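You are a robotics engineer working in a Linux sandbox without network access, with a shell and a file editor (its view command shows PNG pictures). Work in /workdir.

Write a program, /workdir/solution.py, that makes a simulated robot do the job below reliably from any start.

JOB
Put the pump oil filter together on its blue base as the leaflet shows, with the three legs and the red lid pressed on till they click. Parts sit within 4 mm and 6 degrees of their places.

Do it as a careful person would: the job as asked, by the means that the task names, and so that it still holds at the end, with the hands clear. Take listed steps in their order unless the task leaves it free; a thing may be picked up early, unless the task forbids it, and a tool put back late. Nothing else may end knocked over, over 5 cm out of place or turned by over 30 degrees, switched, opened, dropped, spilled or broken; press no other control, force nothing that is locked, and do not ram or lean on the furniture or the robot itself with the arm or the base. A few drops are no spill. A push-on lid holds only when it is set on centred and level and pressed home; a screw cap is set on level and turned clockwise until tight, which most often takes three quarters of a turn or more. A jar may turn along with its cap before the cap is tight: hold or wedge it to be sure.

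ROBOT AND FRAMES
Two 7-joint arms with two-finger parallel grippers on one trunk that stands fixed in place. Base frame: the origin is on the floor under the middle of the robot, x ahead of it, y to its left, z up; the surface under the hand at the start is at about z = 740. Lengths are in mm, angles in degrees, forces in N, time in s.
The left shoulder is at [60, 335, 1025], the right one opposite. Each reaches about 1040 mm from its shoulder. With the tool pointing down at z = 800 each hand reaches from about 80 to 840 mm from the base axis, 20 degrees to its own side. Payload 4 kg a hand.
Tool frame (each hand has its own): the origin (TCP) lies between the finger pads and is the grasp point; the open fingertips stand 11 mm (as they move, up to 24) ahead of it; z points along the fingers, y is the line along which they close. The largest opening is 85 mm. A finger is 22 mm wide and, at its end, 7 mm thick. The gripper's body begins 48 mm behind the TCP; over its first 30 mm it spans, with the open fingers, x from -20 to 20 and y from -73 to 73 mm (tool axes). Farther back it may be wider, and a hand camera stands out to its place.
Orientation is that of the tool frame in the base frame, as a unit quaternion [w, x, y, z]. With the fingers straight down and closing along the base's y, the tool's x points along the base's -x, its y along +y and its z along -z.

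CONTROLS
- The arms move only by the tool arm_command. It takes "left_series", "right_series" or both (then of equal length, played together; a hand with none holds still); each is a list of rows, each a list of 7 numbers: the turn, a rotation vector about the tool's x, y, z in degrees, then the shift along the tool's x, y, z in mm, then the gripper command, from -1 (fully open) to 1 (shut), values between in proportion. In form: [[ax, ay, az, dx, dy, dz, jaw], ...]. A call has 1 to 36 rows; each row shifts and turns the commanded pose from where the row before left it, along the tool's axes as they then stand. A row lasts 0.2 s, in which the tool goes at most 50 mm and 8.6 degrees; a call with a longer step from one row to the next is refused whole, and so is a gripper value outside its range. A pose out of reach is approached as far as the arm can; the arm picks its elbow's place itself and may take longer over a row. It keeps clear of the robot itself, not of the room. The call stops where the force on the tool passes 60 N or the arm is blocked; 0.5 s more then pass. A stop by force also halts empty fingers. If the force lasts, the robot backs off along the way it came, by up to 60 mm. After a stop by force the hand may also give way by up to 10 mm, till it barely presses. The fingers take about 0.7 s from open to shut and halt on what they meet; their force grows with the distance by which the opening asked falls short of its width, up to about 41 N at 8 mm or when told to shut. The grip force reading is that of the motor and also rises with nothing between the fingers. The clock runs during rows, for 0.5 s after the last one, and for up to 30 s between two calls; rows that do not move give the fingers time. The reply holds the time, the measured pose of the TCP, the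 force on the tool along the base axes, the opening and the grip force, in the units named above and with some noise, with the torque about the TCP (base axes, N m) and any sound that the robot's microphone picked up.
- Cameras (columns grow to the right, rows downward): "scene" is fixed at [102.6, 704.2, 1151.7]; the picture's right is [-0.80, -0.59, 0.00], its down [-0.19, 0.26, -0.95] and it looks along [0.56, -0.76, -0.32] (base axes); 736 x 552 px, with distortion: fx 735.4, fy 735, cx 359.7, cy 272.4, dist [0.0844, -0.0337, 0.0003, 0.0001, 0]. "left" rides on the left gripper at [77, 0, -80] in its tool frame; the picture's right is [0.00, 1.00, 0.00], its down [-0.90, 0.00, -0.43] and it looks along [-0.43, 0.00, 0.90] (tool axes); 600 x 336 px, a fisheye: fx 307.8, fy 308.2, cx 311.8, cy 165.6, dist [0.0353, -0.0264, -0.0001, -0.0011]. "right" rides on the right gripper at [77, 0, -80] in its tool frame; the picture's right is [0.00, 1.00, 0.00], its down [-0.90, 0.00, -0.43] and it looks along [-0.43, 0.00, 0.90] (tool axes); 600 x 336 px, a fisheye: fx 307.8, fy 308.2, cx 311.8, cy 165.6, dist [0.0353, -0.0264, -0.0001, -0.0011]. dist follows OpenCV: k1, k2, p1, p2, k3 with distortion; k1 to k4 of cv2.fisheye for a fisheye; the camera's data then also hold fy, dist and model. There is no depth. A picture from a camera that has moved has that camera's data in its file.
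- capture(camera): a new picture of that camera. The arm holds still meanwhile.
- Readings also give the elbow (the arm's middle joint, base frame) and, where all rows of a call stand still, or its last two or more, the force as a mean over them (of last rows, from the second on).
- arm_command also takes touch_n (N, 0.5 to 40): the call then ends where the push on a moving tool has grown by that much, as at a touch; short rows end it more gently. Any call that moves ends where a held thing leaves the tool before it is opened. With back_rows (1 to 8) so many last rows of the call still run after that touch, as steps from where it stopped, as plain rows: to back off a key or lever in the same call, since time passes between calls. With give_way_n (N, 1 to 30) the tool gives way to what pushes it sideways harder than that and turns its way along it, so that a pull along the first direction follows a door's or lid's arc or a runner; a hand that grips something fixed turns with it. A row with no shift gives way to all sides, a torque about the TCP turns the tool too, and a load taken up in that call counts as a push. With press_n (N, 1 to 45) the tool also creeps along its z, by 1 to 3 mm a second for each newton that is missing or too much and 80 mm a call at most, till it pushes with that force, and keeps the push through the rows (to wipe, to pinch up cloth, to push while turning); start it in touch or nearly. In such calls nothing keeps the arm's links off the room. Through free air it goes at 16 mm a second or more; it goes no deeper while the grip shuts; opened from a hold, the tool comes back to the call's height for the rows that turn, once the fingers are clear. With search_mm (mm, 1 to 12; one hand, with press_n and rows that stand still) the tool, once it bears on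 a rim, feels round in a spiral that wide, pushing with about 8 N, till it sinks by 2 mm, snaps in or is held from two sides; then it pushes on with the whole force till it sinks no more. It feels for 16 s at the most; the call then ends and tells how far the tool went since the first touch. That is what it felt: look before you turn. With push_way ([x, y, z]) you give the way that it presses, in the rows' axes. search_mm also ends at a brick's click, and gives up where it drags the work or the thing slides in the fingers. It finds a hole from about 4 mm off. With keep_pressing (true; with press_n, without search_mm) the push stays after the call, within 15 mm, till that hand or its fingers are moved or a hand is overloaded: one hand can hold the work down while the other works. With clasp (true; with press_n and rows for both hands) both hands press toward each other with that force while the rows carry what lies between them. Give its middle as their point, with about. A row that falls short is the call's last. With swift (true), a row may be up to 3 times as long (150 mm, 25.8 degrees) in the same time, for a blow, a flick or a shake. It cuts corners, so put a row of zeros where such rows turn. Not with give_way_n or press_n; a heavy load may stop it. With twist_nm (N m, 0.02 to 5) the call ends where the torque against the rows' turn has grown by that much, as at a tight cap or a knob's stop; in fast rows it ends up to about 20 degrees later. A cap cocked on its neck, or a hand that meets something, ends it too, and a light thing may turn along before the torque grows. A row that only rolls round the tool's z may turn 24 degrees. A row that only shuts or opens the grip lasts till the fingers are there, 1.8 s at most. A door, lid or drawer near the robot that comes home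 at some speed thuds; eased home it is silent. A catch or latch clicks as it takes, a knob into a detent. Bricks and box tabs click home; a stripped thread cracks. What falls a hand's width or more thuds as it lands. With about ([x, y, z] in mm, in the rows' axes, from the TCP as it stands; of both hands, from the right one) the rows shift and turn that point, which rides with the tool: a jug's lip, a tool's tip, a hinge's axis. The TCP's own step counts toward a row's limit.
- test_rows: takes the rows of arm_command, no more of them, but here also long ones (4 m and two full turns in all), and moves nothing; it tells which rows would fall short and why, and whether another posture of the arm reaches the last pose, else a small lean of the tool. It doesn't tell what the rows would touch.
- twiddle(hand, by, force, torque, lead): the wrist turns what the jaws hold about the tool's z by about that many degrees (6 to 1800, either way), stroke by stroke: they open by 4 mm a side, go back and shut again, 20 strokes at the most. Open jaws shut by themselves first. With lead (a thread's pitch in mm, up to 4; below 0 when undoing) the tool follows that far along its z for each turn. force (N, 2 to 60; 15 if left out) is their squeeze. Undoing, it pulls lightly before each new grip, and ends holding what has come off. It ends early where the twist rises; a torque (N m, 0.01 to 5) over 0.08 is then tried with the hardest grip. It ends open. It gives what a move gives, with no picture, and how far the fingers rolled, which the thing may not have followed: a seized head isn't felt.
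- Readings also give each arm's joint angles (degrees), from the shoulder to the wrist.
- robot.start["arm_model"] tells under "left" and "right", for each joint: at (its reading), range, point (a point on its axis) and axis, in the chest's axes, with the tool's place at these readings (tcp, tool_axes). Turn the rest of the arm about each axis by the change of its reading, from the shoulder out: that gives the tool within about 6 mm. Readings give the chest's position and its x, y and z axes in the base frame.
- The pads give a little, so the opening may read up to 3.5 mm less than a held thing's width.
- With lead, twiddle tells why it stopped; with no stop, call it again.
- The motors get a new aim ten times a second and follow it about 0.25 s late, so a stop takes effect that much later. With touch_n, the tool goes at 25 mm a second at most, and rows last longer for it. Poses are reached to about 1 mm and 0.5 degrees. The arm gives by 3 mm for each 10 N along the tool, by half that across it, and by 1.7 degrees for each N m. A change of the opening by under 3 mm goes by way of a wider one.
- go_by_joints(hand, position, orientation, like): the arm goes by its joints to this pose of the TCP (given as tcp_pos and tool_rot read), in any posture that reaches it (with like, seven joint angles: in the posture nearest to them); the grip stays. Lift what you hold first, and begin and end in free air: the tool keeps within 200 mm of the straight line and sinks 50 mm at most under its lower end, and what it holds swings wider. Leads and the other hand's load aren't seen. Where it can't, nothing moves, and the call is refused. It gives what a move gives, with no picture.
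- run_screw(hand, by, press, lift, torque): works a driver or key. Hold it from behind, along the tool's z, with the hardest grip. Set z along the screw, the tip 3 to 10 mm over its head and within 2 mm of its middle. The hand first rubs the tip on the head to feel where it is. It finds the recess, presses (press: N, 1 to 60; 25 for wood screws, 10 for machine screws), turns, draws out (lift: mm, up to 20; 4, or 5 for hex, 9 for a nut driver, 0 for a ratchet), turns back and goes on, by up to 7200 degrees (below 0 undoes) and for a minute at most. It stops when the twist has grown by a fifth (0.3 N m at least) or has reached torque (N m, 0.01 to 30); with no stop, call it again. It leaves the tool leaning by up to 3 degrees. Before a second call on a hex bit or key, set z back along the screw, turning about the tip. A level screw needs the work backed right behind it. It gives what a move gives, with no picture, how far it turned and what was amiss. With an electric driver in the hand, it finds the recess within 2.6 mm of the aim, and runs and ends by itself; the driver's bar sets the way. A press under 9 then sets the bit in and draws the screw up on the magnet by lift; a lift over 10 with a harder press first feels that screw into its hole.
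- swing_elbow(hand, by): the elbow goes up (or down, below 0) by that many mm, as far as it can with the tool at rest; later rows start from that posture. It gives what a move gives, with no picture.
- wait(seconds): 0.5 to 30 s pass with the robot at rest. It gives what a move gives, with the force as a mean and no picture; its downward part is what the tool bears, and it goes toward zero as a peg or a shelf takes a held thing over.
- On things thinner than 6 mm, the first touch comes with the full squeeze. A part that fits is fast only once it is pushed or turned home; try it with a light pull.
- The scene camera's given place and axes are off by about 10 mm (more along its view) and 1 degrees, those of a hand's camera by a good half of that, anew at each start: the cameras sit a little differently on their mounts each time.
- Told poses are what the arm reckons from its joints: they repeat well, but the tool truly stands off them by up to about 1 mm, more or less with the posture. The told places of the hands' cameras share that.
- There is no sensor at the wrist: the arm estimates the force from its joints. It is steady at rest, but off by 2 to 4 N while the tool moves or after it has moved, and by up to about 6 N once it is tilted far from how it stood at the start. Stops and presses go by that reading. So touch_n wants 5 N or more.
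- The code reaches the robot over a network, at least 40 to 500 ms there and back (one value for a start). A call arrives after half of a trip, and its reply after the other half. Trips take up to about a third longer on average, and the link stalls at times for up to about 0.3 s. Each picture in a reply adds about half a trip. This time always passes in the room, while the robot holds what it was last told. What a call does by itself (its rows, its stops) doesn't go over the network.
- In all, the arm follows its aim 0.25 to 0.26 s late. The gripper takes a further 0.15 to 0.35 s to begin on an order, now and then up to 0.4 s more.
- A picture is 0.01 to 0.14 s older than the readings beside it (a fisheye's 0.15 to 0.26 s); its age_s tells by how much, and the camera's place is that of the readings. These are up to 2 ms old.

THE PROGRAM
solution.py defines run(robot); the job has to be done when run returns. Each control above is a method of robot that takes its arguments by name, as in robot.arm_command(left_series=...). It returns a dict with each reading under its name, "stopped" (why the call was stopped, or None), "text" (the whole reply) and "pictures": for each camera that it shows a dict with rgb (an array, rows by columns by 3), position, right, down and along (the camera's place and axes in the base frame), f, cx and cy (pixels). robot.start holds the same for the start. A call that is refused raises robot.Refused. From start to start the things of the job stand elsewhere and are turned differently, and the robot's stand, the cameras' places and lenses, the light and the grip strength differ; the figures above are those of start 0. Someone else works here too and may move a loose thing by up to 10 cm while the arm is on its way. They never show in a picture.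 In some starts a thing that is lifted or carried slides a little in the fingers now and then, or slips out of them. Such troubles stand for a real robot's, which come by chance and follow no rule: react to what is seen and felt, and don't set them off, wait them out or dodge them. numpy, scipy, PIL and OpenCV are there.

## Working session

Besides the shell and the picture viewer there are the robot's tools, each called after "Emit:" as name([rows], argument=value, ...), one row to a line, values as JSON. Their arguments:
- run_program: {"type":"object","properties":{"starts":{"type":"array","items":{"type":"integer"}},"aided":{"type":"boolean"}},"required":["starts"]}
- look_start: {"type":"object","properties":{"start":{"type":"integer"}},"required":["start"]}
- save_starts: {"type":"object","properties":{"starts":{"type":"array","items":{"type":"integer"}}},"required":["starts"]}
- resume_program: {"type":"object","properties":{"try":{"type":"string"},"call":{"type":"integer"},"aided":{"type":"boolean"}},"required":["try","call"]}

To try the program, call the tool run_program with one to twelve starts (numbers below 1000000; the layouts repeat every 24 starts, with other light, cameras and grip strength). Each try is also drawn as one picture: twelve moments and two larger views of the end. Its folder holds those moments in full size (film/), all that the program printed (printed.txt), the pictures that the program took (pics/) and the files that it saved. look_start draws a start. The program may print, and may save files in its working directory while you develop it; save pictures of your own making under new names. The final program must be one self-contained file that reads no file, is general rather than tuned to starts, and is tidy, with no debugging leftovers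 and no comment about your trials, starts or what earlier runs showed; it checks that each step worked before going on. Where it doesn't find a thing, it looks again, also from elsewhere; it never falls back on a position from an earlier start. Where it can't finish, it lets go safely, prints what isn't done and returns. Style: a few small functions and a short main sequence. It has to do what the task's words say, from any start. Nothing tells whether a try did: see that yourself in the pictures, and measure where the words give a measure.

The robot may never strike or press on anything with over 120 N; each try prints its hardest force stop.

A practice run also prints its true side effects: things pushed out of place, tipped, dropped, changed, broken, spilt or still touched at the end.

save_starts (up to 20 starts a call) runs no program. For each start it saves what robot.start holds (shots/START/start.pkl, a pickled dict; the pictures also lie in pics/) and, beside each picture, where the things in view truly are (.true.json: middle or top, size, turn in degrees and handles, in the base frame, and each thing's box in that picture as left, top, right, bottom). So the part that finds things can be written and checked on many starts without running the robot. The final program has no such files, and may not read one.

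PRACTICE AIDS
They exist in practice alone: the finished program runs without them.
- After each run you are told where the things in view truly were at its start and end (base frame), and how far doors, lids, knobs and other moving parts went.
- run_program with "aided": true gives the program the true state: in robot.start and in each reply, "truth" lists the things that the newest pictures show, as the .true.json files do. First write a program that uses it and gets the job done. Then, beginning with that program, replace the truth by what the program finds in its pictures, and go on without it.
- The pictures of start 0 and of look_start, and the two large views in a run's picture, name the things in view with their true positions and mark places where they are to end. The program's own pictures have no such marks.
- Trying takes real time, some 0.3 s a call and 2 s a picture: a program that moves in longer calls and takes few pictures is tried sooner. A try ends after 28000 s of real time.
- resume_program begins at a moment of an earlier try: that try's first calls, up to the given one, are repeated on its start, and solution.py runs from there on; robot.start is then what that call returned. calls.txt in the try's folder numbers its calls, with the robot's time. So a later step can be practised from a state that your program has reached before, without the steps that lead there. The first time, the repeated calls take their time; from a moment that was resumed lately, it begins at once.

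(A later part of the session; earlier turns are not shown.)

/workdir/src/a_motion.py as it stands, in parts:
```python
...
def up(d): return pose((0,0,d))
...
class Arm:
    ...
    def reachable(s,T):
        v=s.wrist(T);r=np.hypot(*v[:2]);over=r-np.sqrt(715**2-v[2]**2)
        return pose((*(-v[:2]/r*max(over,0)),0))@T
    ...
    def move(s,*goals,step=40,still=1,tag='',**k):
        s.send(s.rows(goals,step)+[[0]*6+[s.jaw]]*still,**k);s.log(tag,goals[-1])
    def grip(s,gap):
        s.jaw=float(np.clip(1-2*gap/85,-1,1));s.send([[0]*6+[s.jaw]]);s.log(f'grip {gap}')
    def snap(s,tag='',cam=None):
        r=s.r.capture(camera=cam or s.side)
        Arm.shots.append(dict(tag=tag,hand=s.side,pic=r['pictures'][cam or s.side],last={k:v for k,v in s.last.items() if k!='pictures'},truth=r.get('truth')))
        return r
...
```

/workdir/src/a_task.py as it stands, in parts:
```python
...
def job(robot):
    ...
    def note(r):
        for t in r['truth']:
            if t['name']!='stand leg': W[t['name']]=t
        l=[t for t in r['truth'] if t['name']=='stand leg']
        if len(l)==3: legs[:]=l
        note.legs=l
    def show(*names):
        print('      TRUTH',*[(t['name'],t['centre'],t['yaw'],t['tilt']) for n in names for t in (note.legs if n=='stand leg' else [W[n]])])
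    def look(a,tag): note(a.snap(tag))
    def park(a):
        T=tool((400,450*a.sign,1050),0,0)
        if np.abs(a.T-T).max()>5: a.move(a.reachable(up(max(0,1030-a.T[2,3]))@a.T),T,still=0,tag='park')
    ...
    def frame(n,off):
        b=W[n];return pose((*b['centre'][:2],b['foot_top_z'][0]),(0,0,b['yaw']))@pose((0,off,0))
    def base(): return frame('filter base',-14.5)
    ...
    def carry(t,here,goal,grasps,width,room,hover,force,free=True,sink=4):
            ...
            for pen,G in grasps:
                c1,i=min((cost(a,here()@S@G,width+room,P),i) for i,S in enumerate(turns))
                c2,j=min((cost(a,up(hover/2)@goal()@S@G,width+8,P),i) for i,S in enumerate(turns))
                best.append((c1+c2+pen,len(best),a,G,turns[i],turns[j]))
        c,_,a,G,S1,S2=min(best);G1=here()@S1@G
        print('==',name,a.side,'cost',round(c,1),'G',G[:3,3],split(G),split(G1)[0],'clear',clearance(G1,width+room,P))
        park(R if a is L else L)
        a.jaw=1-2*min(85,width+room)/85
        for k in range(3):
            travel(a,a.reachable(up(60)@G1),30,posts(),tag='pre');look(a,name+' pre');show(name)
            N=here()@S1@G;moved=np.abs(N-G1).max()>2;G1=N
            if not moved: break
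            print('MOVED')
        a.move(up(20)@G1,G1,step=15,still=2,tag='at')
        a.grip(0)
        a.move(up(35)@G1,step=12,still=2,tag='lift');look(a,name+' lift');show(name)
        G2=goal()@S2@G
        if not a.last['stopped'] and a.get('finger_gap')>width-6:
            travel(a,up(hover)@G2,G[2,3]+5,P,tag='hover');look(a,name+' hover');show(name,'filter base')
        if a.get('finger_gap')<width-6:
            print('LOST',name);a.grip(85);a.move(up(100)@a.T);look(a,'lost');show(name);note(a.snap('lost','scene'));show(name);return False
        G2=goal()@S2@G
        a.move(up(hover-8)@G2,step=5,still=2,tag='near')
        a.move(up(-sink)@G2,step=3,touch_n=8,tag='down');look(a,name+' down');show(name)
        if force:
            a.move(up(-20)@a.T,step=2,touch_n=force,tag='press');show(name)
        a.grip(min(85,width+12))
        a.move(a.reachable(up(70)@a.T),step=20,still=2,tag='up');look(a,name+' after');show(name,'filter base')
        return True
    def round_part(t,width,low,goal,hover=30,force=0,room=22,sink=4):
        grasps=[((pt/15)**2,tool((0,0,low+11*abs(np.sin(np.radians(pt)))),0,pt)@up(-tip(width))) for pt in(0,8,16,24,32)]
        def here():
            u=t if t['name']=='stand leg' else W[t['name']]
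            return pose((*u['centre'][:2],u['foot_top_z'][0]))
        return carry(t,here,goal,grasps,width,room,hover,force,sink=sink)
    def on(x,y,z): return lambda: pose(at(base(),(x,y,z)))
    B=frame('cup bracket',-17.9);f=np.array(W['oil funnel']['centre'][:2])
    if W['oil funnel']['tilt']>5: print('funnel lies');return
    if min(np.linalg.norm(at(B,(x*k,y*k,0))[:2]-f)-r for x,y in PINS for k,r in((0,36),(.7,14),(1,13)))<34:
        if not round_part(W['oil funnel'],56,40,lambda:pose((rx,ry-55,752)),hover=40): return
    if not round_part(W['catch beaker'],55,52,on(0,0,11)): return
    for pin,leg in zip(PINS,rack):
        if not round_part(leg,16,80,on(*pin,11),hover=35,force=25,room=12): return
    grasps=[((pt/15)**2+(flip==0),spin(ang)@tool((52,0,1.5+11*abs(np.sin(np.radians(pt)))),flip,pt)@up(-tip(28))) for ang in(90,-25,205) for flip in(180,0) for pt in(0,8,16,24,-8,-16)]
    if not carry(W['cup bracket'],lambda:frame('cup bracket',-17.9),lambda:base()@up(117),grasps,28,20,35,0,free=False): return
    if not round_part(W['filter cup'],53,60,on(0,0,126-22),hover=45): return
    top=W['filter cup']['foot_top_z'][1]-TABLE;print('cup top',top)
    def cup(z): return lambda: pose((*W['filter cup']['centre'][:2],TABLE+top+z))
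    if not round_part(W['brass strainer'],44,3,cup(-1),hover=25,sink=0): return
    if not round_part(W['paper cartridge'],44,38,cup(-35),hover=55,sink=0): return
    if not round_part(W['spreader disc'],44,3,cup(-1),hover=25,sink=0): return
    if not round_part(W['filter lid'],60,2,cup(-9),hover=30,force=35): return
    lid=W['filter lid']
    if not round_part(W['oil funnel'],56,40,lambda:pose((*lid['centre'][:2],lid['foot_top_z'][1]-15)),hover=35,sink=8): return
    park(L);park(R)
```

View /workdir/runs/008_start0/film.png

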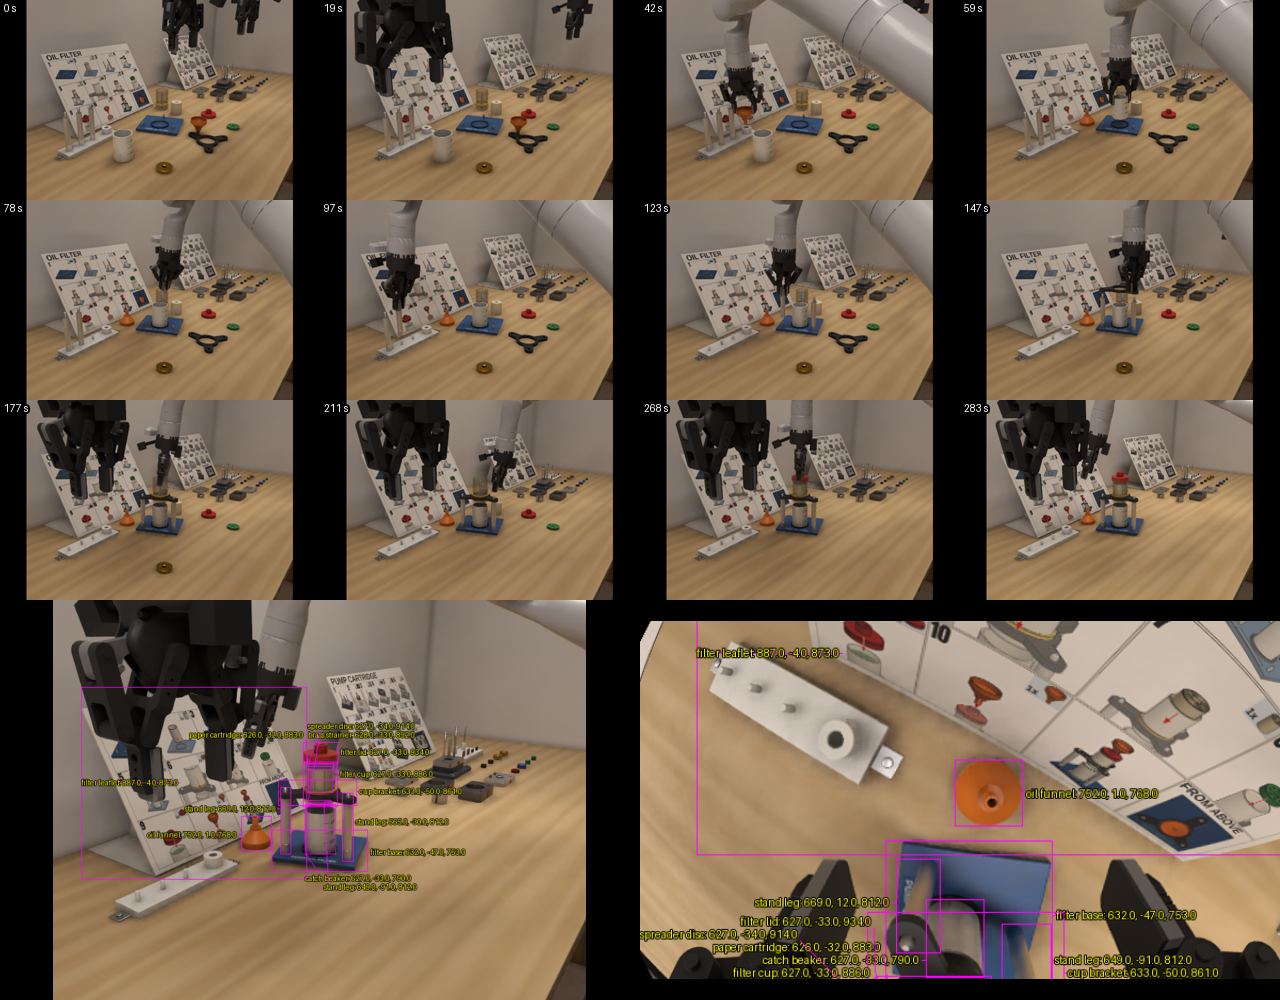

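```bash
cd /workdir/src; python - <<'E'
s=open('a_task.py').read()
s=s.replace("""        a.move(up(20)@G1,G1,step=15,still=2,tag='at')
""","""        a.move(up(20)@G1,G1,step=15,still=2,tag='at');look(a,name+' at');show(name)
        if np.abs(here()@S1@G-G1).max()>3: print('MOVED LATE');a.move(up(80)@a.T);return False
""")
s=s.replace("""print('LOST',name);a.grip(85);a.move(up(100)@a.T);look(a,'lost');show(name);note(a.snap('lost','scene'));show(name);return False""",
"""print('LOST',name);a.grip(85);a.move(a.reachable(up(100)@a.T));look(a,'lost');show(name);note(a.snap('lost','scene'));show(name);return False""")
s=s.replace("""        return carry(t,here,goal,grasps,width,room,hover,force,sink=sink)
""","""        for k in range(3):
            if t['name']!='stand leg': t=W[t['name']]
            if t['tilt']>5: print('LIES',t);return False
            if carry(t,here,goal,grasps,width,room,hover,force,sink=sink): return True
            if t['name']=='stand leg': return False
""")
s=s.replace("""    if not carry(W['cup bracket'],lambda:frame('cup bracket',-17.9),lambda:base()@up(117),grasps,28,20,35,0,free=False): return
""","""    if not any(carry(W['cup bracket'],lambda:frame('cup bracket',-17.9),lambda:base()@up(117),grasps,28,20,35,0,free=False) for k in range(3)): return
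""")
s=s.replace("""    park(L);park(R)
""","""    park(L);park(R);print('DONE')
""")
open('a_task.py','w').write(s)
E
cat a_motion.py a_task.py > ../solution.py; cd ..; python -c "import solution"
```

```text
(no output)
```

Emit:
run_program(starts=[3,4,5,7,11,12,13,16,19,20,21,22], aided=true)

```text
start 3: the program ran to its end; ended at 173 s after 104 calls; force stops 0; side effects: none; picture: runs/009_start3/film.png
truly, at the start (base frame, mm): filter base middle [446.0, -23.0, 753.0], turned -164.0 degrees; catch beaker middle [852.0, 266.0, 779.0], turned -125.0 degrees; cup bracket middle [624.0, -43.0, 744.0], turned 88.0 degrees; filter cup middle [667.0, -260.0, 783.0], turned 61.0 degrees; brass strainer middle [435.0, -334.0, 745.0], turned 59.0 degrees; paper cartridge middle [436.0, -253.0, 766.0], turned 9.0 degrees; spreader disc middle [627.0, -354.0, 745.0], turned 112.0 degrees; oil funnel middle [584.0, -170.0, 768.0], turned -2.0 degrees; stand leg middle [731.0, 230.0, 813.0], turned 90.0 degrees; stand leg middle [731.0, 185.0, 813.0], turned 90.0 degrees; stand leg middle [731.0, 140.0, 813.0], turned 90.0 degrees; filter lid middle [734.0, -71.0, 754.0], turned -79.0 degrees; tall rotor middle [576.0, -500.0, 752.0], turned -90.0 degrees
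truly, at the end (base frame, mm): filter base middle [446.0, -23.0, 753.0], turned -164.0 degrees; catch beaker middle [441.0, -9.0, 790.0], turned 161.0 degrees; cup bracket middle [446.0, -25.0, 861.0], turned -164.0 degrees; filter cup middle [714.0, -334.0, 769.0], turned 28.0 degrees; brass strainer middle [435.0, -334.0, 745.0], turned 59.0 degrees; paper cartridge middle [436.0, -253.0, 766.0], turned 9.0 degrees; spreader disc middle [627.0, -354.0, 745.0], turned 112.0 degrees; oil funnel middle [584.0, -170.0, 768.0], turned -2.0 degrees; stand leg middle [488.0, 32.0, 812.0], turned 69.0 degrees; stand leg middle [380.0, 1.0, 812.0], turned 30.0 degrees; stand leg middle [459.0, -68.0, 812.0], turned 32.0 degrees; filter lid middle [734.0, -71.0, 754.0], turned -79.0 degrees; filter leaflet middle [888.0, -84.0, 873.0], turned -90.0 degrees
.0], -164.0, 0) ('filter base', [446.0, -23.0, 753.0], -164.0, 0)
 147.1 r near [456.5 -58.3 910.2] err [0.2 0.7 0.9] [-0.   0.2  0.1] F[-0.1, -1.0, 0.3] gap 25.9 g35.0 q [  2  43 -57  90  38  68  39] 
 150.2 r down [456.9 -59.2 880.8] err [ 0.6 -0.2  2.5] [-0.2 -0.1 -0.1] F[-2.1, -0.5, 6.1] gap 25.9 g35.3 q [  2  45 -55  93  41  64  38] 
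      TRUTH ('cup bracket', [446.0, -25.0, 861.0], -164.0, 0)
 152.1 r grip 40 [456.8 -59.3 880.8]  F[-0.8, 0.5, 0.2] gap 40.0 g0.2 q [  2  45 -55  93  41  64  38] 
 154.0 r up [457.4 -60.1 947.9] err [ 0.6 -0.8 -2.9] [-0.  0. -0.] F[0.0, 0.1, -0.6] gap 40.0 g0.0 q [  1  40 -58  87  36  72  42] 
      TRUTH ('cup bracket', [446.0, -25.0, 861.0], -164.0, 0) ('filter base', [446.0, -23.0, 753.0], -164.0, 0)
== filter cup right cost 0.0 G [ 0.   0.  80.3] (np.float64(0.0), array([-0.,  0.,  0.])) 0.0 clear 51.888985473593294
 159.7 r pre [ 666.5 -259.2  879.7] err [-0.5  0.8 -0.6] [ 0.  -0.2 -0.1] F[-1.5, -0.5, -0.2] gap 74.9 g0.0 q [ -6  52 -29  61  24  72 -20] 
      TRUTH ('filter cup', [667.0, -260.0, 783.0], 61.0, 0)
 162.0 r at [ 667.5 -260.3  820.4] err [ 0.5 -0.3  0.1] [ 0.  -0.2 -0.2] F[-0.4, -0.2, 0.4] gap 74.9 g0.1 q [ -6  56 -27  65  25  65 -21] 
      TRUTH ('filter cup', [667.0, -260.0, 783.0], 61.0, 0)
 164.4 r grip 0 [ 667.5 -260.3  820.7]  F[-0.4, 0.2, 1.0] gap 53.6 g34.5 q [ -6  56 -27  65  25  65 -21] 
 166.1 r lift [ 666.8 -259.5  855. ] err [-0.2  0.5 -0.3] [-0.1  0.2  0.2] F[-0.7, -0.9, -1.7] gap 53.6 g34.6 q [ -6  53 -27  63  24  68 -21] 
      TRUTH ('filter cup', [667.0, -258.0, 817.0], 61.0, 0)
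 169.0 r hover [ 551.9 -131.2  984.6] err [ 109.9 -122.1   15.3] [-0.4  0.4 22. ] F[-1.0, 1.8, 0.0] gap 0.0 g28.5 q [  2  37 -37  72  22  77 -16] {'stopped': 'stopped in row 10 (right hand): the held thing left the tool; the commanded pose is now the measured one', 'heard': 'thud'}
      TRUTH ('filter cup', [714.0, -334.0, 769.0], 28.0, 93) ('filter base', [446.0, -23.0, 753.0], -164.0, 0)
LOST filter cup
 171.1 r grip 85 [ 553.4 -133.9  983.6]  F[-1.1, 0.4, -1.4] gap 85.1 g0.1 q [  2  38 -37  72  22  77 -16] 
 172.6 r  [ 553.5 -134.1 1084. ] err [ 0.1 -0.2  0.4] [-0.1 -0.  -0. ] F[-2.5, -1.8, -0.6] gap 85.1 g0.1 q [  5  35 -37  57  20  93 -12] 
      TRUTH ('filter cup', [714.0, -334.0, 769.0], 28.0, 93)
      TRUTH ('filter cup', [714.0, -334.0, 769.0], 28.0, 93)
LIES {'name': 'filter cup', 'centre': [714.0, -334.0, 769.0], 'size': [60.0, 60.0, 86.0], 'yaw': 28.0, 'tilt': 93, 'foot_top_z': [726.0, 813.0]}

start 4: the program ran to its end; ended at 285 s after 184 calls; force stops 0; side effects: none; picture: runs/009_start4/film.png
truly, at the start (base frame, mm): filter base middle [630.0, -134.0, 753.0], turned 23.0 degrees; catch beaker middle [453.0, 272.0, 779.0], turned -97.0 degrees; cup bracket middle [591.0, 65.0, 744.0], turned -68.0 degrees; filter cup middle [428.0, -42.0, 783.0], turned -179.0 degrees; brass strainer middle [510.0, -422.0, 745.0], turned 116.0 degrees; paper cartridge middle [479.0, -141.0, 766.0], turned -126.0 degrees; spreader disc middle [491.0, -251.0, 745.0], turned 98.0 degrees; oil funnel middle [716.0, 326.0, 768.0], turned -75.0 degrees; stand leg middle [731.0, 230.0, 813.0], turned 90.0 degrees; stand leg middle [731.0, 185.0, 813.0], turned 90.0 degrees; stand leg middle [731.0, 140.0, 813.0], turned 90.0 degrees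; filter lid middle [450.0, 108.0, 754.0], turned 45.0 degrees; tall rotor middle [576.0, -500.0, 752.0], turned -90.0 degrees; short rotor middle [676.0, -500.0, 748.0], turned -90.0 degrees; tall stator middle [526.0, -600.0, 752.0], turned -90.0 degrees; short stator middle [626.0, -600.0, 748.0], turned -90.0 degrees
truly, at the end (base frame, mm): filter base middle [630.0, -134.0, 753.0], turned 23.0 degrees; catch beaker middle [636.0, -147.0, 790.0], turned 173.0 degrees; cup bracket middle [629.0, -131.0, 861.0], turned 23.0 degrees; filter cup middle [637.0, -147.0, 886.0], turned 150.0 degrees; brass strainer middle [637.0, -147.0, 852.0], turned 155.0 degrees; paper cartridge middle [636.0, -147.0, 883.0], turned -144.0 degrees; spreader disc middle [637.0, -147.0, 914.0], turned 125.0 degrees; oil funnel middle [637.0, -147.0, 957.0], turned -90.0 degrees; stand leg middle [594.0, -193.0, 812.0], turned 56.0 degrees; stand leg middle [697.0, -150.0, 812.0], turned 45.0 degrees; stand leg middle [611.0, -91.0, 812.0], turned 30.0 degrees; filter lid middle [637.0, -147.0, 934.0], turned 15.0 degrees; tall rotor middle [576.0, -500.0, 752.0], turned -90.0 degrees; tall stator middle [526.0, -600.0, 752.0], turned -90.0 degrees; short stator middle [626.0, -600.0, 748.0], turned -90.0 degrees; short rotor middle [676.0, -500.0, 748.0], turned -90.0 degrees
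.1] F[-2.2, -1.0, 17.0] gap 60.1 g20.8 q [20 45  6 60 -4 74  0] {'heard': 'snap'}
      TRUTH ('filter lid', [638.0, -147.0, 936.0], 15.0, 1)
 251.6 r grip 72 [ 638.6 -146.4  932.5]  F[-0.2, -0.4, 3.3] gap 72.0 g0.0 q [20 45  6 60 -4 74  0] 
 253.3 r up [ 638.5 -146.6  992.8] err [-0.1 -0.2 -9.7] [-0.2 -0.4 -0. ] F[0.2, -1.4, -0.9] gap 72.0 g0.0 q [20 44  6 51 -4 85  0] 
      TRUTH ('filter lid', [637.0, -147.0, 934.0], 15.0, 0) ('filter base', [630.0, -134.0, 753.0], 23.0, 0)
== oil funnel left cost 3.2 G [-8.   0.  62.5] (np.float64(0.0), array([ -0., -24.,  -0.])) -30.00000000000003 clear 38.42128400308718
 256.5 r park [ 399.3 -450.3 1049.3] err [-0.7 -0.3 -0.7] [0.2 0.1 0. ] F[0.9, -1.5, 1.2] gap 72.0 g0.1 q [-6  8 16 98 -2 75 22] 
 261.4 l pre [708.9 331.4 863.1] err [-0.1  1.4  0.6] [ 0.3 -0.1 -0.1] F[-0.1, 0.4, 0.4] gap 78.5 g0.1 q [ -5  43   3  83 -27  37  56] 
      TRUTH ('oil funnel', [716.0, 326.0, 768.0], -75.0, 0)
 263.5 l at [708.6 329.4 802.6] err [-0.4 -0.6  0.1] [-0.3 -0.   0.2] F[0.2, 2.5, 1.8] gap 78.5 g0.0 q [ -7  49  -1  85 -28  30  60] 
      TRUTH ('oil funnel', [716.0, 326.0, 768.0], -75.0, 0)
 265.4 l grip 0 [708.7 329.4 802.8]  F[-0.2, 1.6, 1.4] gap 54.1 g21.7 q [ -7  49  -1  85 -28  30  60] 
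 267.0 l lift [709.  330.3 837. ] err [-0.   0.3 -0.5] [ 0.1  0.1 -0.2] F[-0.2, 1.7, -1.6] gap 54.1 g21.8 q [ -6  46   1  84 -27  34  57] 
      TRUTH ('oil funnel', [716.0, 326.0, 802.0], -75.0, 0)
 271.9 l hover [ 630.9 -141.4 1031. ] err [-0.4 -0.1  0.5] [ 0.2  0.  -0.1] F[0.6, 0.7, 1.9] gap 54.1 g21.7 q [41 46  8 46 -9 66 10] 
      TRUTH ('oil funnel', [637.0, -147.0, 996.0], -90.0, 0) ('filter base', [630.0, -134.0, 753.0], 23.0, 0)
 273.5 l near [ 631.2 -140.9 1022.3] err [-0.1  0.4 -0.2] [-0.5  0.   0.2] F[-0.5, 1.4, 2.4] gap 54.1 g21.6 q [ 41  46   7  47 -10  64  11] 
 276.7 l down [ 631.4 -141.6  992.3] err [ 0.1 -0.3  4.8] [ 0.2  0.2 -0.1] F[-0.3, 2.4, 7.6] gap 54.1 g21.7 q [ 41  46   7  52 -10  58  11] 
      TRUTH ('oil funnel', [637.0, -147.0, 957.0], -90.0, 0)
 278.3 l grip 68 [ 631.2 -141.3  992.1]  F[-1.0, 2.2, 1.4] gap 68.4 g0.1 q [41 46  7 52 -9 58 11] 
 280.1 l up [ 631.  -141.2 1057.3] err [-0.2  0.1 -4.8] [-0.  0.  0.] F[0.3, 2.5, 0.5] gap 68.4 g0.1 q [41 46  7 41 -9 70  9] 
      TRUTH ('oil funnel', [637.0, -147.0, 957.0], -90.0, 0) ('filter base', [630.0, -134.0, 753.0], 23.0, 0)
 284.9 l park [ 401.3  449.1 1052.2] err [ 1.3 -0.9  2.2] [ 0.3 -0.1 -0. ] F[0.1, 0.6, 0.2] gap 68.4 g0.0 q [ 8  8 32 98 -4 76 24] 
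DONE

start 5: the program ran to its end; ended at 76 s after 40 calls; force stops 0; side effects: none; picture: runs/009_start5/film.png
truly, at the start (base frame, mm): filter base middle [705.0, 33.0, 753.0], turned -14.0 degrees; catch beaker middle [719.0, 310.0, 779.0], turned 107.0 degrees; cup bracket middle [445.0, 60.0, 744.0], turned -41.0 degrees; filter cup middle [685.0, -150.0, 783.0], turned -127.0 degrees; brass strainer middle [690.0, 218.0, 745.0], turned 74.0 degrees; paper cartridge middle [579.0, -124.0, 766.0], turned -119.0 degrees; spreader disc middle [705.0, -285.0, 745.0], turned -172.0 degrees; oil funnel middle [571.0, 347.0, 768.0], turned 52.0 degrees; stand leg middle [781.0, 330.0, 813.0], turned 90.0 degrees; stand leg middle [781.0, 285.0, 813.0], turned 90.0 degrees; stand leg middle [781.0, 240.0, 813.0], turned 90.0 degrees; filter lid middle [587.0, -241.0, 754.0], turned -156.0 degrees; tall rotor middle [626.0, -400.0, 752.0], turned -90.0 degrees; short rotor middle [726.0, -400.0, 748.0], turned -90.0 degrees; tall stator middle [576.0, -500.0, 752.0], turned -90.0 degrees; short stator middle [676.0, -500.0, 748.0], turned -90.0 degrees
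truly, at the end (base frame, mm): filter base middle [705.0, 33.0, 753.0], turned -14.0 degrees; catch beaker middle [702.0, 19.0, 790.0], turned 77.0 degrees; cup bracket middle [445.0, 60.0, 744.0], turned -41.0 degrees; filter cup middle [685.0, -150.0, 783.0], turned -127.0 degrees; brass strainer middle [690.0, 218.0, 745.0], turned 74.0 degrees; paper cartridge middle [579.0, -124.0, 766.0], turned -119.0 degrees; spreader disc middle [705.0, -285.0, 745.0], turned -172.0 degrees; oil funnel middle [571.0, 347.0, 768.0], turned 52.0 degrees; stand leg middle [781.0, 330.0, 813.0], turned 90.0 degrees; stand leg middle [781.0, 285.0, 813.0], turned 90.0 degrees; stand leg middle [758.0, 245.0, 813.0], turned 98.0 degrees; filter lid middle [587.0, -241.0, 754.0], turned -156.0 degrees; tall stator middle [576.0, -500.0, 752.0], turned -90.0 degrees; tall rotor middle [626.0, -400.0, 752.0], turned -90.0 degrees; end cover middle [571.0, -660.0, 749.0], turned -90.0 degrees; short stator middle [676.0, -500.0, 748.0], turned -90.0 degrees
h beaker', [702.0, 19.0, 790.0], 77.0, 0)
  54.4 l grip 67 [699.4  20.2 824.3]  F[-1.8, 0.1, 0.7] gap 67.7 g0.0 q [ 19  62 -18  46  17  65  -3] 
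  56.5 l up [699.5  20.1 889.5] err [ 0.1 -0.1 -4.8] [-0.  0.  0.] F[-0.9, -1.0, 0.3] gap 67.7 g0.0 q [ 20  59 -19  41  16  73  -2] 
      TRUTH ('catch beaker', [702.0, 19.0, 790.0], 77.0, 0) ('filter base', [705.0, 33.0, 753.0], -14.0, 0)
== stand leg left cost 2.9 G [ -3.4   0.  105.8] (np.float64(0.0), array([-0., -8., -0.])) 0.0 clear 5.776422920792015
  60.1 l pre [777.1 241.1 917.6] err [-0.5  1.1 -0.2] [-0.3  0.  -0. ] F[-1.0, -0.1, 0.6] gap 27.5 g0.3 q [  4  61 -12  31  12  81 -11] 
      TRUTH ('stand leg', [781.0, 330.0, 813.0], 90.0, 0) ('stand leg', [781.0, 285.0, 813.0], 90.0, 0) ('stand leg', [781.0, 240.0, 813.0], 90.0, 0)
  63.0 l at [777.6 239.7 857.1] err [ 0.  -0.3 -0.7] [ 0.1 -0.1  0.1] F[-1.2, 0.2, 0.8] gap 27.5 g0.1 q [  4  63 -12  38  12  72 -12] 
      TRUTH ('stand leg', [781.0, 330.0, 813.0], 90.0, 0) ('stand leg', [781.0, 285.0, 813.0], 90.0, 0) ('stand leg', [781.0, 240.0, 813.0], 90.0, 0)
  65.0 l grip 0 [777.6 239.6 857.3]  F[-1.2, 0.0, 0.7] gap 16.0 g32.9 q [  4  63 -12  38  12  72 -12] 
  66.9 l lift [777.5 239.6 892.7] err [-0.1 -0.4 -0.1] [ 0.1 -0.1  0.1] F[-2.0, -1.0, 0.1] gap 16.0 g32.9 q [  5  62 -12  34  12  77 -11] 
      TRUTH ('stand leg', [781.0, 330.0, 813.0], 90.0, 0) ('stand leg', [781.0, 285.0, 813.0], 90.0, 0) ('stand leg', [781.0, 240.0, 848.0], 90.0, 0)
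  70.1 l hover [ 719.3  124.2 1010.7] err [  6.1  44.2 118.9] [ 0.4 -0.  -3.9] F[-2.8, -3.1, -0.2] gap 0.0 g26.4 q [ 14  54 -15  30  14  90 -10] {'stopped': 'stopped in row 9 (left hand): the held thing left the tool; the commanded pose is now the measured one', 'heard': 'thud'}
      TRUTH ('stand leg', [781.0, 330.0, 813.0], 90.0, 0) ('stand leg', [781.0, 285.0, 813.0], 90.0, 0) ('stand leg', [758.0, 245.0, 813.0], 98.0, 0) ('filter base', [705.0, 33.0, 753.0], -14.0, 0)
LOST stand leg
  72.5 l grip 85 [ 720.3  129.7 1010.6]  F[-1.9, -0.8, -0.8] gap 84.7 g0.0 q [ 14  54 -15  30  14  90 -10] 
  74.3 l  [ 672.5  145.2 1111. ] err [0.2 0.1 0.4] [0.  0.1 0. ] F[-1.4, 0.4, 0.5] gap 84.7 g0.0 q [ 14  46 -15  27  13 100 -10] 
      TRUTH ('stand leg', [781.0, 330.0, 813.0], 90.0, 0) ('stand leg', [781.0, 285.0, 813.0], 90.0, 0) ('stand leg', [758.0, 245.0, 813.0], 98.0, 0)
      TRUTH ('stand leg', [781.0, 330.0, 813.0], 90.0, 0) ('stand leg', [781.0, 285.0, 813.0], 90.0, 0) ('stand leg', [758.0, 245.0, 813.0], 98.0, 0)

start 7: the program ran to its end; ended at 311 s after 188 calls; force stops 0; side effects: none; picture: runs/009_start7/film.png
truly, at the start (base frame, mm): filter base middle [437.0, -11.0, 753.0], turned 89.0 degrees; catch beaker middle [674.0, 282.0, 779.0], turned -12.0 degrees; cup bracket middle [440.0, 206.0, 744.0], turned 83.0 degrees; filter cup middle [664.0, -290.0, 783.0], turned 180.0 degrees; brass strainer middle [635.0, -189.0, 745.0], turned -38.0 degrees; paper cartridge middle [665.0, 29.0, 766.0], turned 169.0 degrees; spreader disc middle [652.0, 161.0, 745.0], turned -49.0 degrees; oil funnel middle [577.0, 286.0, 768.0], turned 102.0 degrees; stand leg middle [731.0, 330.0, 813.0], turned 90.0 degrees; stand leg middle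 [731.0, 285.0, 813.0], turned 90.0 degrees; stand leg middle [731.0, 240.0, 813.0], turned 90.0 degrees; filter lid middle [580.0, -66.0, 754.0], turned 137.0 degrees; tall rotor middle [576.0, -400.0, 752.0], turned -90.0 degrees; short rotor middle [676.0, -400.0, 748.0], turned -90.0 degrees; tall stator middle [526.0, -500.0, 752.0], turned -90.0 degrees; short stator middle [626.0, -500.0, 748.0], turned -90.0 degrees
truly, at the end (base frame, mm): filter base middle [437.0, -11.0, 753.0], turned 89.0 degrees; catch beaker middle [452.0, -12.0, 790.0], turned -57.0 degrees; cup bracket middle [434.0, -10.0, 861.0], turned 89.0 degrees; filter cup middle [452.0, -10.0, 886.0], turned -140.0 degrees; brass strainer middle [453.0, -11.0, 852.0], turned -4.0 degrees; paper cartridge middle [453.0, -11.0, 883.0], turned 148.0 degrees; spreader disc middle [452.0, -10.0, 914.0], turned -81.0 degrees; oil funnel middle [452.0, -11.0, 957.0], turned 58.0 degrees; stand leg middle [477.0, -68.0, 812.0], turned 35.0 degrees; stand leg middle [479.0, 44.0, 812.0], turned 45.0 degrees; stand leg middle [390.0, -10.0, 812.0], turned 33.0 degrees; filter lid middle [452.0, -10.0, 934.0], turned 148.0 degrees; tall stator middle [526.0, -500.0, 752.0], turned -90.0 degrees; tall rotor middle [576.0, -400.0, 752.0], turned -90.0 degrees; short stator middle [626.0, -500.0, 748.0], turned -90.0 degrees; end cover middle [521.0, -660.0, 749.0], turned -90.0 degrees
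18.5] gap 59.2 g24.8 q [ 30  33 -14  84   9  64  -1] {'heard': 'snap'}
      TRUTH ('filter lid', [453.0, -10.0, 935.0], 151.0, 0)
 278.4 r grip 72 [452.6 -10.  933.1]  F[-0.4, 0.5, 1.1] gap 71.9 g0.1 q [ 30  33 -14  84   9  63  -1] 
 280.3 r up [452.2 -10.7 992.5] err [ -0.4  -0.7 -10.6] [ 0.1 -0.6  0. ] F[-1.4, 0.8, -0.3] gap 71.9 g0.1 q [ 30  30 -15  77   8  73   0] 
      TRUTH ('filter lid', [452.0, -10.0, 934.0], 148.0, 0) ('filter base', [437.0, -11.0, 753.0], 89.0, 0)
== oil funnel left cost 0.0 G [ 0.   0.  59.8] (np.float64(0.0), array([-0.,  0.,  0.])) 0.0 clear 90.75
 283.9 r park [ 399.1 -450.7 1051.3] err [-0.9 -0.7  1.3] [-0.1  0.1  0.3] F[-0.7, 0.6, 0.9] gap 71.9 g0.1 q [-12   8   9  98  -1  75  21] 
 288.1 l pre [576.8 286.7 859.9] err [-0.2  0.7  0.1] [ 0.1  0.1 -0.1] F[0.7, -0.7, 0.5] gap 78.3 g0.1 q [ -2  39 -11  87   8  55 -12] 
      TRUTH ('oil funnel', [577.0, 286.0, 768.0], 102.0, 0)
 290.4 l at [576.2 286.  799.9] err [-0.8  0.   0.1] [ 0.1 -0.1  0.5] F[0.3, 0.1, -0.7] gap 78.3 g0.0 q [ -1  45 -10  90   9  47 -12] 
      TRUTH ('oil funnel', [577.0, 286.0, 768.0], 102.0, 0)
 292.6 l grip 0 [576.2 286.  800. ]  F[-0.2, 0.0, -0.6] gap 54.5 g26.9 q [ -1  45 -10  90   9  47 -12] 
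 294.3 l lift [577.5 286.1 834.6] err [ 0.5  0.1 -0.1] [-0.3  0.  -0.1] F[0.1, -0.8, -0.3] gap 54.5 g26.7 q [ -2  42 -10  88   8  51 -11] 
      TRUTH ('oil funnel', [578.0, 285.0, 802.0], 103.0, 1)
 298.8 l hover [ 452.2  -11.4 1027.2] err [ 0.2 -1.4 -0.5] [ 0.3  0.  -0.2] F[-0.1, -1.7, -0.3] gap 54.5 g26.0 q [ 27  32 -26  69  14  82  -6] 
      TRUTH ('oil funnel', [452.0, -12.0, 995.0], 58.0, 1) ('filter base', [437.0, -11.0, 753.0], 89.0, 0)
 300.5 l near [ 452.1   -9.6 1019.7] err [ 0.1  0.4 -0. ] [-0.2 -0.2  0.3] F[1.2, -0.5, 0.0] gap 54.5 g26.4 q [ 26  33 -26  70  14  80  -6] 
 303.8 l down [452.  -10.1 989.2] err [ 0.  -0.1  4.5] [ 0.3  0.2 -0.2] F[-1.1, -1.8, 6.4] gap 54.5 g27.3 q [ 27  33 -25  74  14  75  -7] 
      TRUTH ('oil funnel', [452.0, -11.0, 957.0], 58.0, 1)
 305.7 l grip 68 [452.  -10.  989.2]  F[-0.1, -2.1, -1.3] gap 68.4 g0.1 q [ 27  33 -25  74  14  75  -7] 
 307.6 l up [ 452.    -9.4 1055.4] err [ 0.   0.6 -3.8] [ 0.  0. -0.] F[0.3, -0.8, 0.7] gap 68.4 g0.0 q [ 28  31 -25  65  13  86  -6] 
      TRUTH ('oil funnel', [452.0, -11.0, 957.0], 58.0, 0) ('filter base', [437.0, -11.0, 753.0], 89.0, 0)
 311.1 l park [ 400.3  450.4 1050. ] err [0.3 0.4 0. ] [-0.3 -0.2  0.1] F[-0.3, -0.8, 0.5] gap 68.4 g0.2 q [-21   8  -1  97   0  75  20] 
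DONE

start 11: the program ran to its end; ended at 323 s after 186 calls; force stops 0; side effects: none; picture: runs/009_start11/film.png
truly, at the start (base frame, mm): filter base middle [675.0, 36.0, 753.0], turned -91.0 degrees; catch beaker middle [497.0, -33.0, 779.0], turned 127.0 degrees; cup bracket middle [613.0, 213.0, 744.0], turned -75.0 degrees; filter cup middle [695.0, -109.0, 783.0], turned -110.0 degrees; brass strainer middle [589.0, -147.0, 745.0], turned -110.0 degrees; paper cartridge middle [808.0, -186.0, 766.0], turned 53.0 degrees; spreader disc middle [360.0, -210.0, 745.0], turned 149.0 degrees; oil funnel middle [725.0, 424.0, 768.0], turned -7.0 degrees; stand leg middle [731.0, 330.0, 813.0], turned 90.0 degrees; stand leg middle [731.0, 285.0, 813.0], turned 90.0 degrees; stand leg middle [731.0, 240.0, 813.0], turned 90.0 degrees; filter lid middle [485.0, -136.0, 754.0], turned 113.0 degrees; tall rotor middle [576.0, -400.0, 752.0], turned -90.0 degrees; short rotor middle [676.0, -400.0, 748.0], turned -90.0 degrees; tall stator middle [526.0, -500.0, 752.0], turned -90.0 degrees; filter leaflet middle [871.0, 98.0, 873.0], turned -90.0 degrees
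truly, at the end (base frame, mm): filter base middle [675.0, 36.0, 753.0], turned -91.0 degrees; catch beaker middle [661.0, 36.0, 790.0], turned 141.0 degrees; cup bracket middle [679.0, 36.0, 861.0], turned -91.0 degrees; filter cup middle [661.0, 37.0, 886.0], turned -94.0 degrees; brass strainer middle [661.0, 37.0, 852.0], turned -101.0 degrees; paper cartridge middle [661.0, 36.0, 883.0], turned 73.0 degrees; spreader disc middle [660.0, 38.0, 914.0], turned 179.0 degrees; oil funnel middle [660.0, 38.0, 957.0], turned -52.0 degrees; stand leg middle [635.0, 92.0, 812.0], turned 60.0 degrees; stand leg middle [633.0, -20.0, 812.0], turned 45.0 degrees; stand leg middle [722.0, 35.0, 812.0], turned 45.0 degrees; filter lid middle [661.0, 37.0, 934.0], turned 128.0 degrees; tall stator middle [526.0, -500.0, 752.0], turned -90.0 degrees; tall rotor middle [576.0, -400.0, 752.0], turned -90.0 degrees; short stator middle [626.0, -500.0, 748.0], turned -90.0 degrees; end cover middle [521.0, -660.0, 749.0], turned -90.0 degrees
'filter lid', [662.0, 37.0, 935.0], 128.0, 1)
 289.9 l press [660.2  37.3 934.9] err [ 0.8 -0.5 10.6] [ 0.1  0.4 -0.1] F[-3.9, 1.2, 20.2] gap 59.9 g33.5 q [ 15  51 -27  53  23  71  -8] {'heard': 'snap'}
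      TRUTH ('filter lid', [662.0, 37.0, 935.0], 128.0, 1)
 291.7 l grip 72 [660.3  37.3 934.8]  F[-0.7, 0.8, 0.6] gap 72.7 g0.1 q [ 15  51 -27  53  22  71  -8] 
 293.6 l up [659.3  37.7 988.6] err [ -1.    0.4 -16.2] [-0.1 -1.2 -0. ] F[-1.1, 0.3, -0.5] gap 72.7 g0.1 q [ 17  50 -27  44  21  82  -5] 
      TRUTH ('filter lid', [661.0, 37.0, 934.0], 128.0, 0) ('filter base', [675.0, 36.0, 753.0], -91.0, 0)
== oil funnel left cost 0.6 G [-2.7  0.  61.1] (np.float64(0.0), array([-0., -8., -0.])) 15.0 clear 34.44664512750762
 298.3 l pre [725.2 422.8 860.9] err [ 2.9 -0.5 -0.2] [-0.  -0.   0.2] F[-0.4, 1.8, 1.2] gap 78.8 g0.1 q [-15  54 -17  58  17  62 -16] 
      TRUTH ('oil funnel', [725.0, 424.0, 768.0], -7.0, 0)
 300.8 l at [722.5 423.8 801.2] err [0.2 0.5 0.1] [-0.  -0.   0.2] F[-0.2, 0.9, 1.0] gap 78.8 g0.0 q [-15  58 -16  62  18  55 -17] 
      TRUTH ('oil funnel', [725.0, 424.0, 768.0], -7.0, 0)
 303.2 l grip 0 [722.6 423.9 801.6]  F[-0.8, 2.5, 1.3] gap 55.3 g33.8 q [-15  58 -16  62  18  55 -17] 
 304.9 l lift [721.9 422.9 836.6] err [-0.4 -0.4  0.5] [-0.   0.2 -0.3] F[-0.6, 0.2, -0.8] gap 55.3 g33.8 q [-15  55 -16  61  17  58 -17] 
      TRUTH ('oil funnel', [724.0, 424.0, 803.0], -6.0, 0)
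 309.8 l hover [ 657.2   38.7 1028.6] err [-1.4  0.3 -0.5] [ 0.   0.1 -0. ] F[-0.1, 0.9, 1.0] gap 55.3 g33.5 q [ 18  49 -26  38  20  87  -4] 
      TRUTH ('oil funnel', [659.0, 38.0, 995.0], -51.0, 0) ('filter base', [675.0, 36.0, 753.0], -91.0, 0)
 311.7 l near [ 659.3   38.3 1021.4] err [ 0.7 -0.1  0.3] [ 0.   0.1 -0.1] F[-1.6, 1.0, 0.0] gap 55.3 g33.6 q [ 18  49 -26  39  20  86  -4] 
 315.0 l down [658.1  38.8 990.8] err [-0.5  0.4  4.7] [-0.2  0.2  0.4] F[-2.7, 0.4, 6.4] gap 55.3 g33.9 q [ 17  49 -26  45  20  80  -4] 
      TRUTH ('oil funnel', [660.0, 38.0, 957.0], -52.0, 0)
 317.1 l grip 68 [658.   38.9 990.8]  F[-1.0, -0.7, -0.2] gap 68.4 g0.2 q [ 17  49 -26  45  20  80  -4] 
 319.1 l up [ 658.6   38.7 1055.2] err [ 0.6 -0.2 -5.6] [ 0.2 -0.4  0. ] F[-0.3, 0.2, 0.5] gap 68.4 g0.2 q [ 20  50 -25  30  19  94  -2] 
      TRUTH ('oil funnel', [660.0, 38.0, 957.0], -52.0, 0) ('filter base', [675.0, 36.0, 753.0], -91.0, 0)
 323.1 l park [ 398.8  449.9 1050.3] err [-1.2 -0.1  0.3] [-0.2 -0.1 -0.3] F[-0.4, -0.2, -1.6] gap 68.4 g0.0 q [-33   8 -15  97   2  75  17] 
DONE

start 12: the program ran to its end; ended at 97 s after 54 calls; force stops 0; side effects: none; picture: runs/009_start12/film.png
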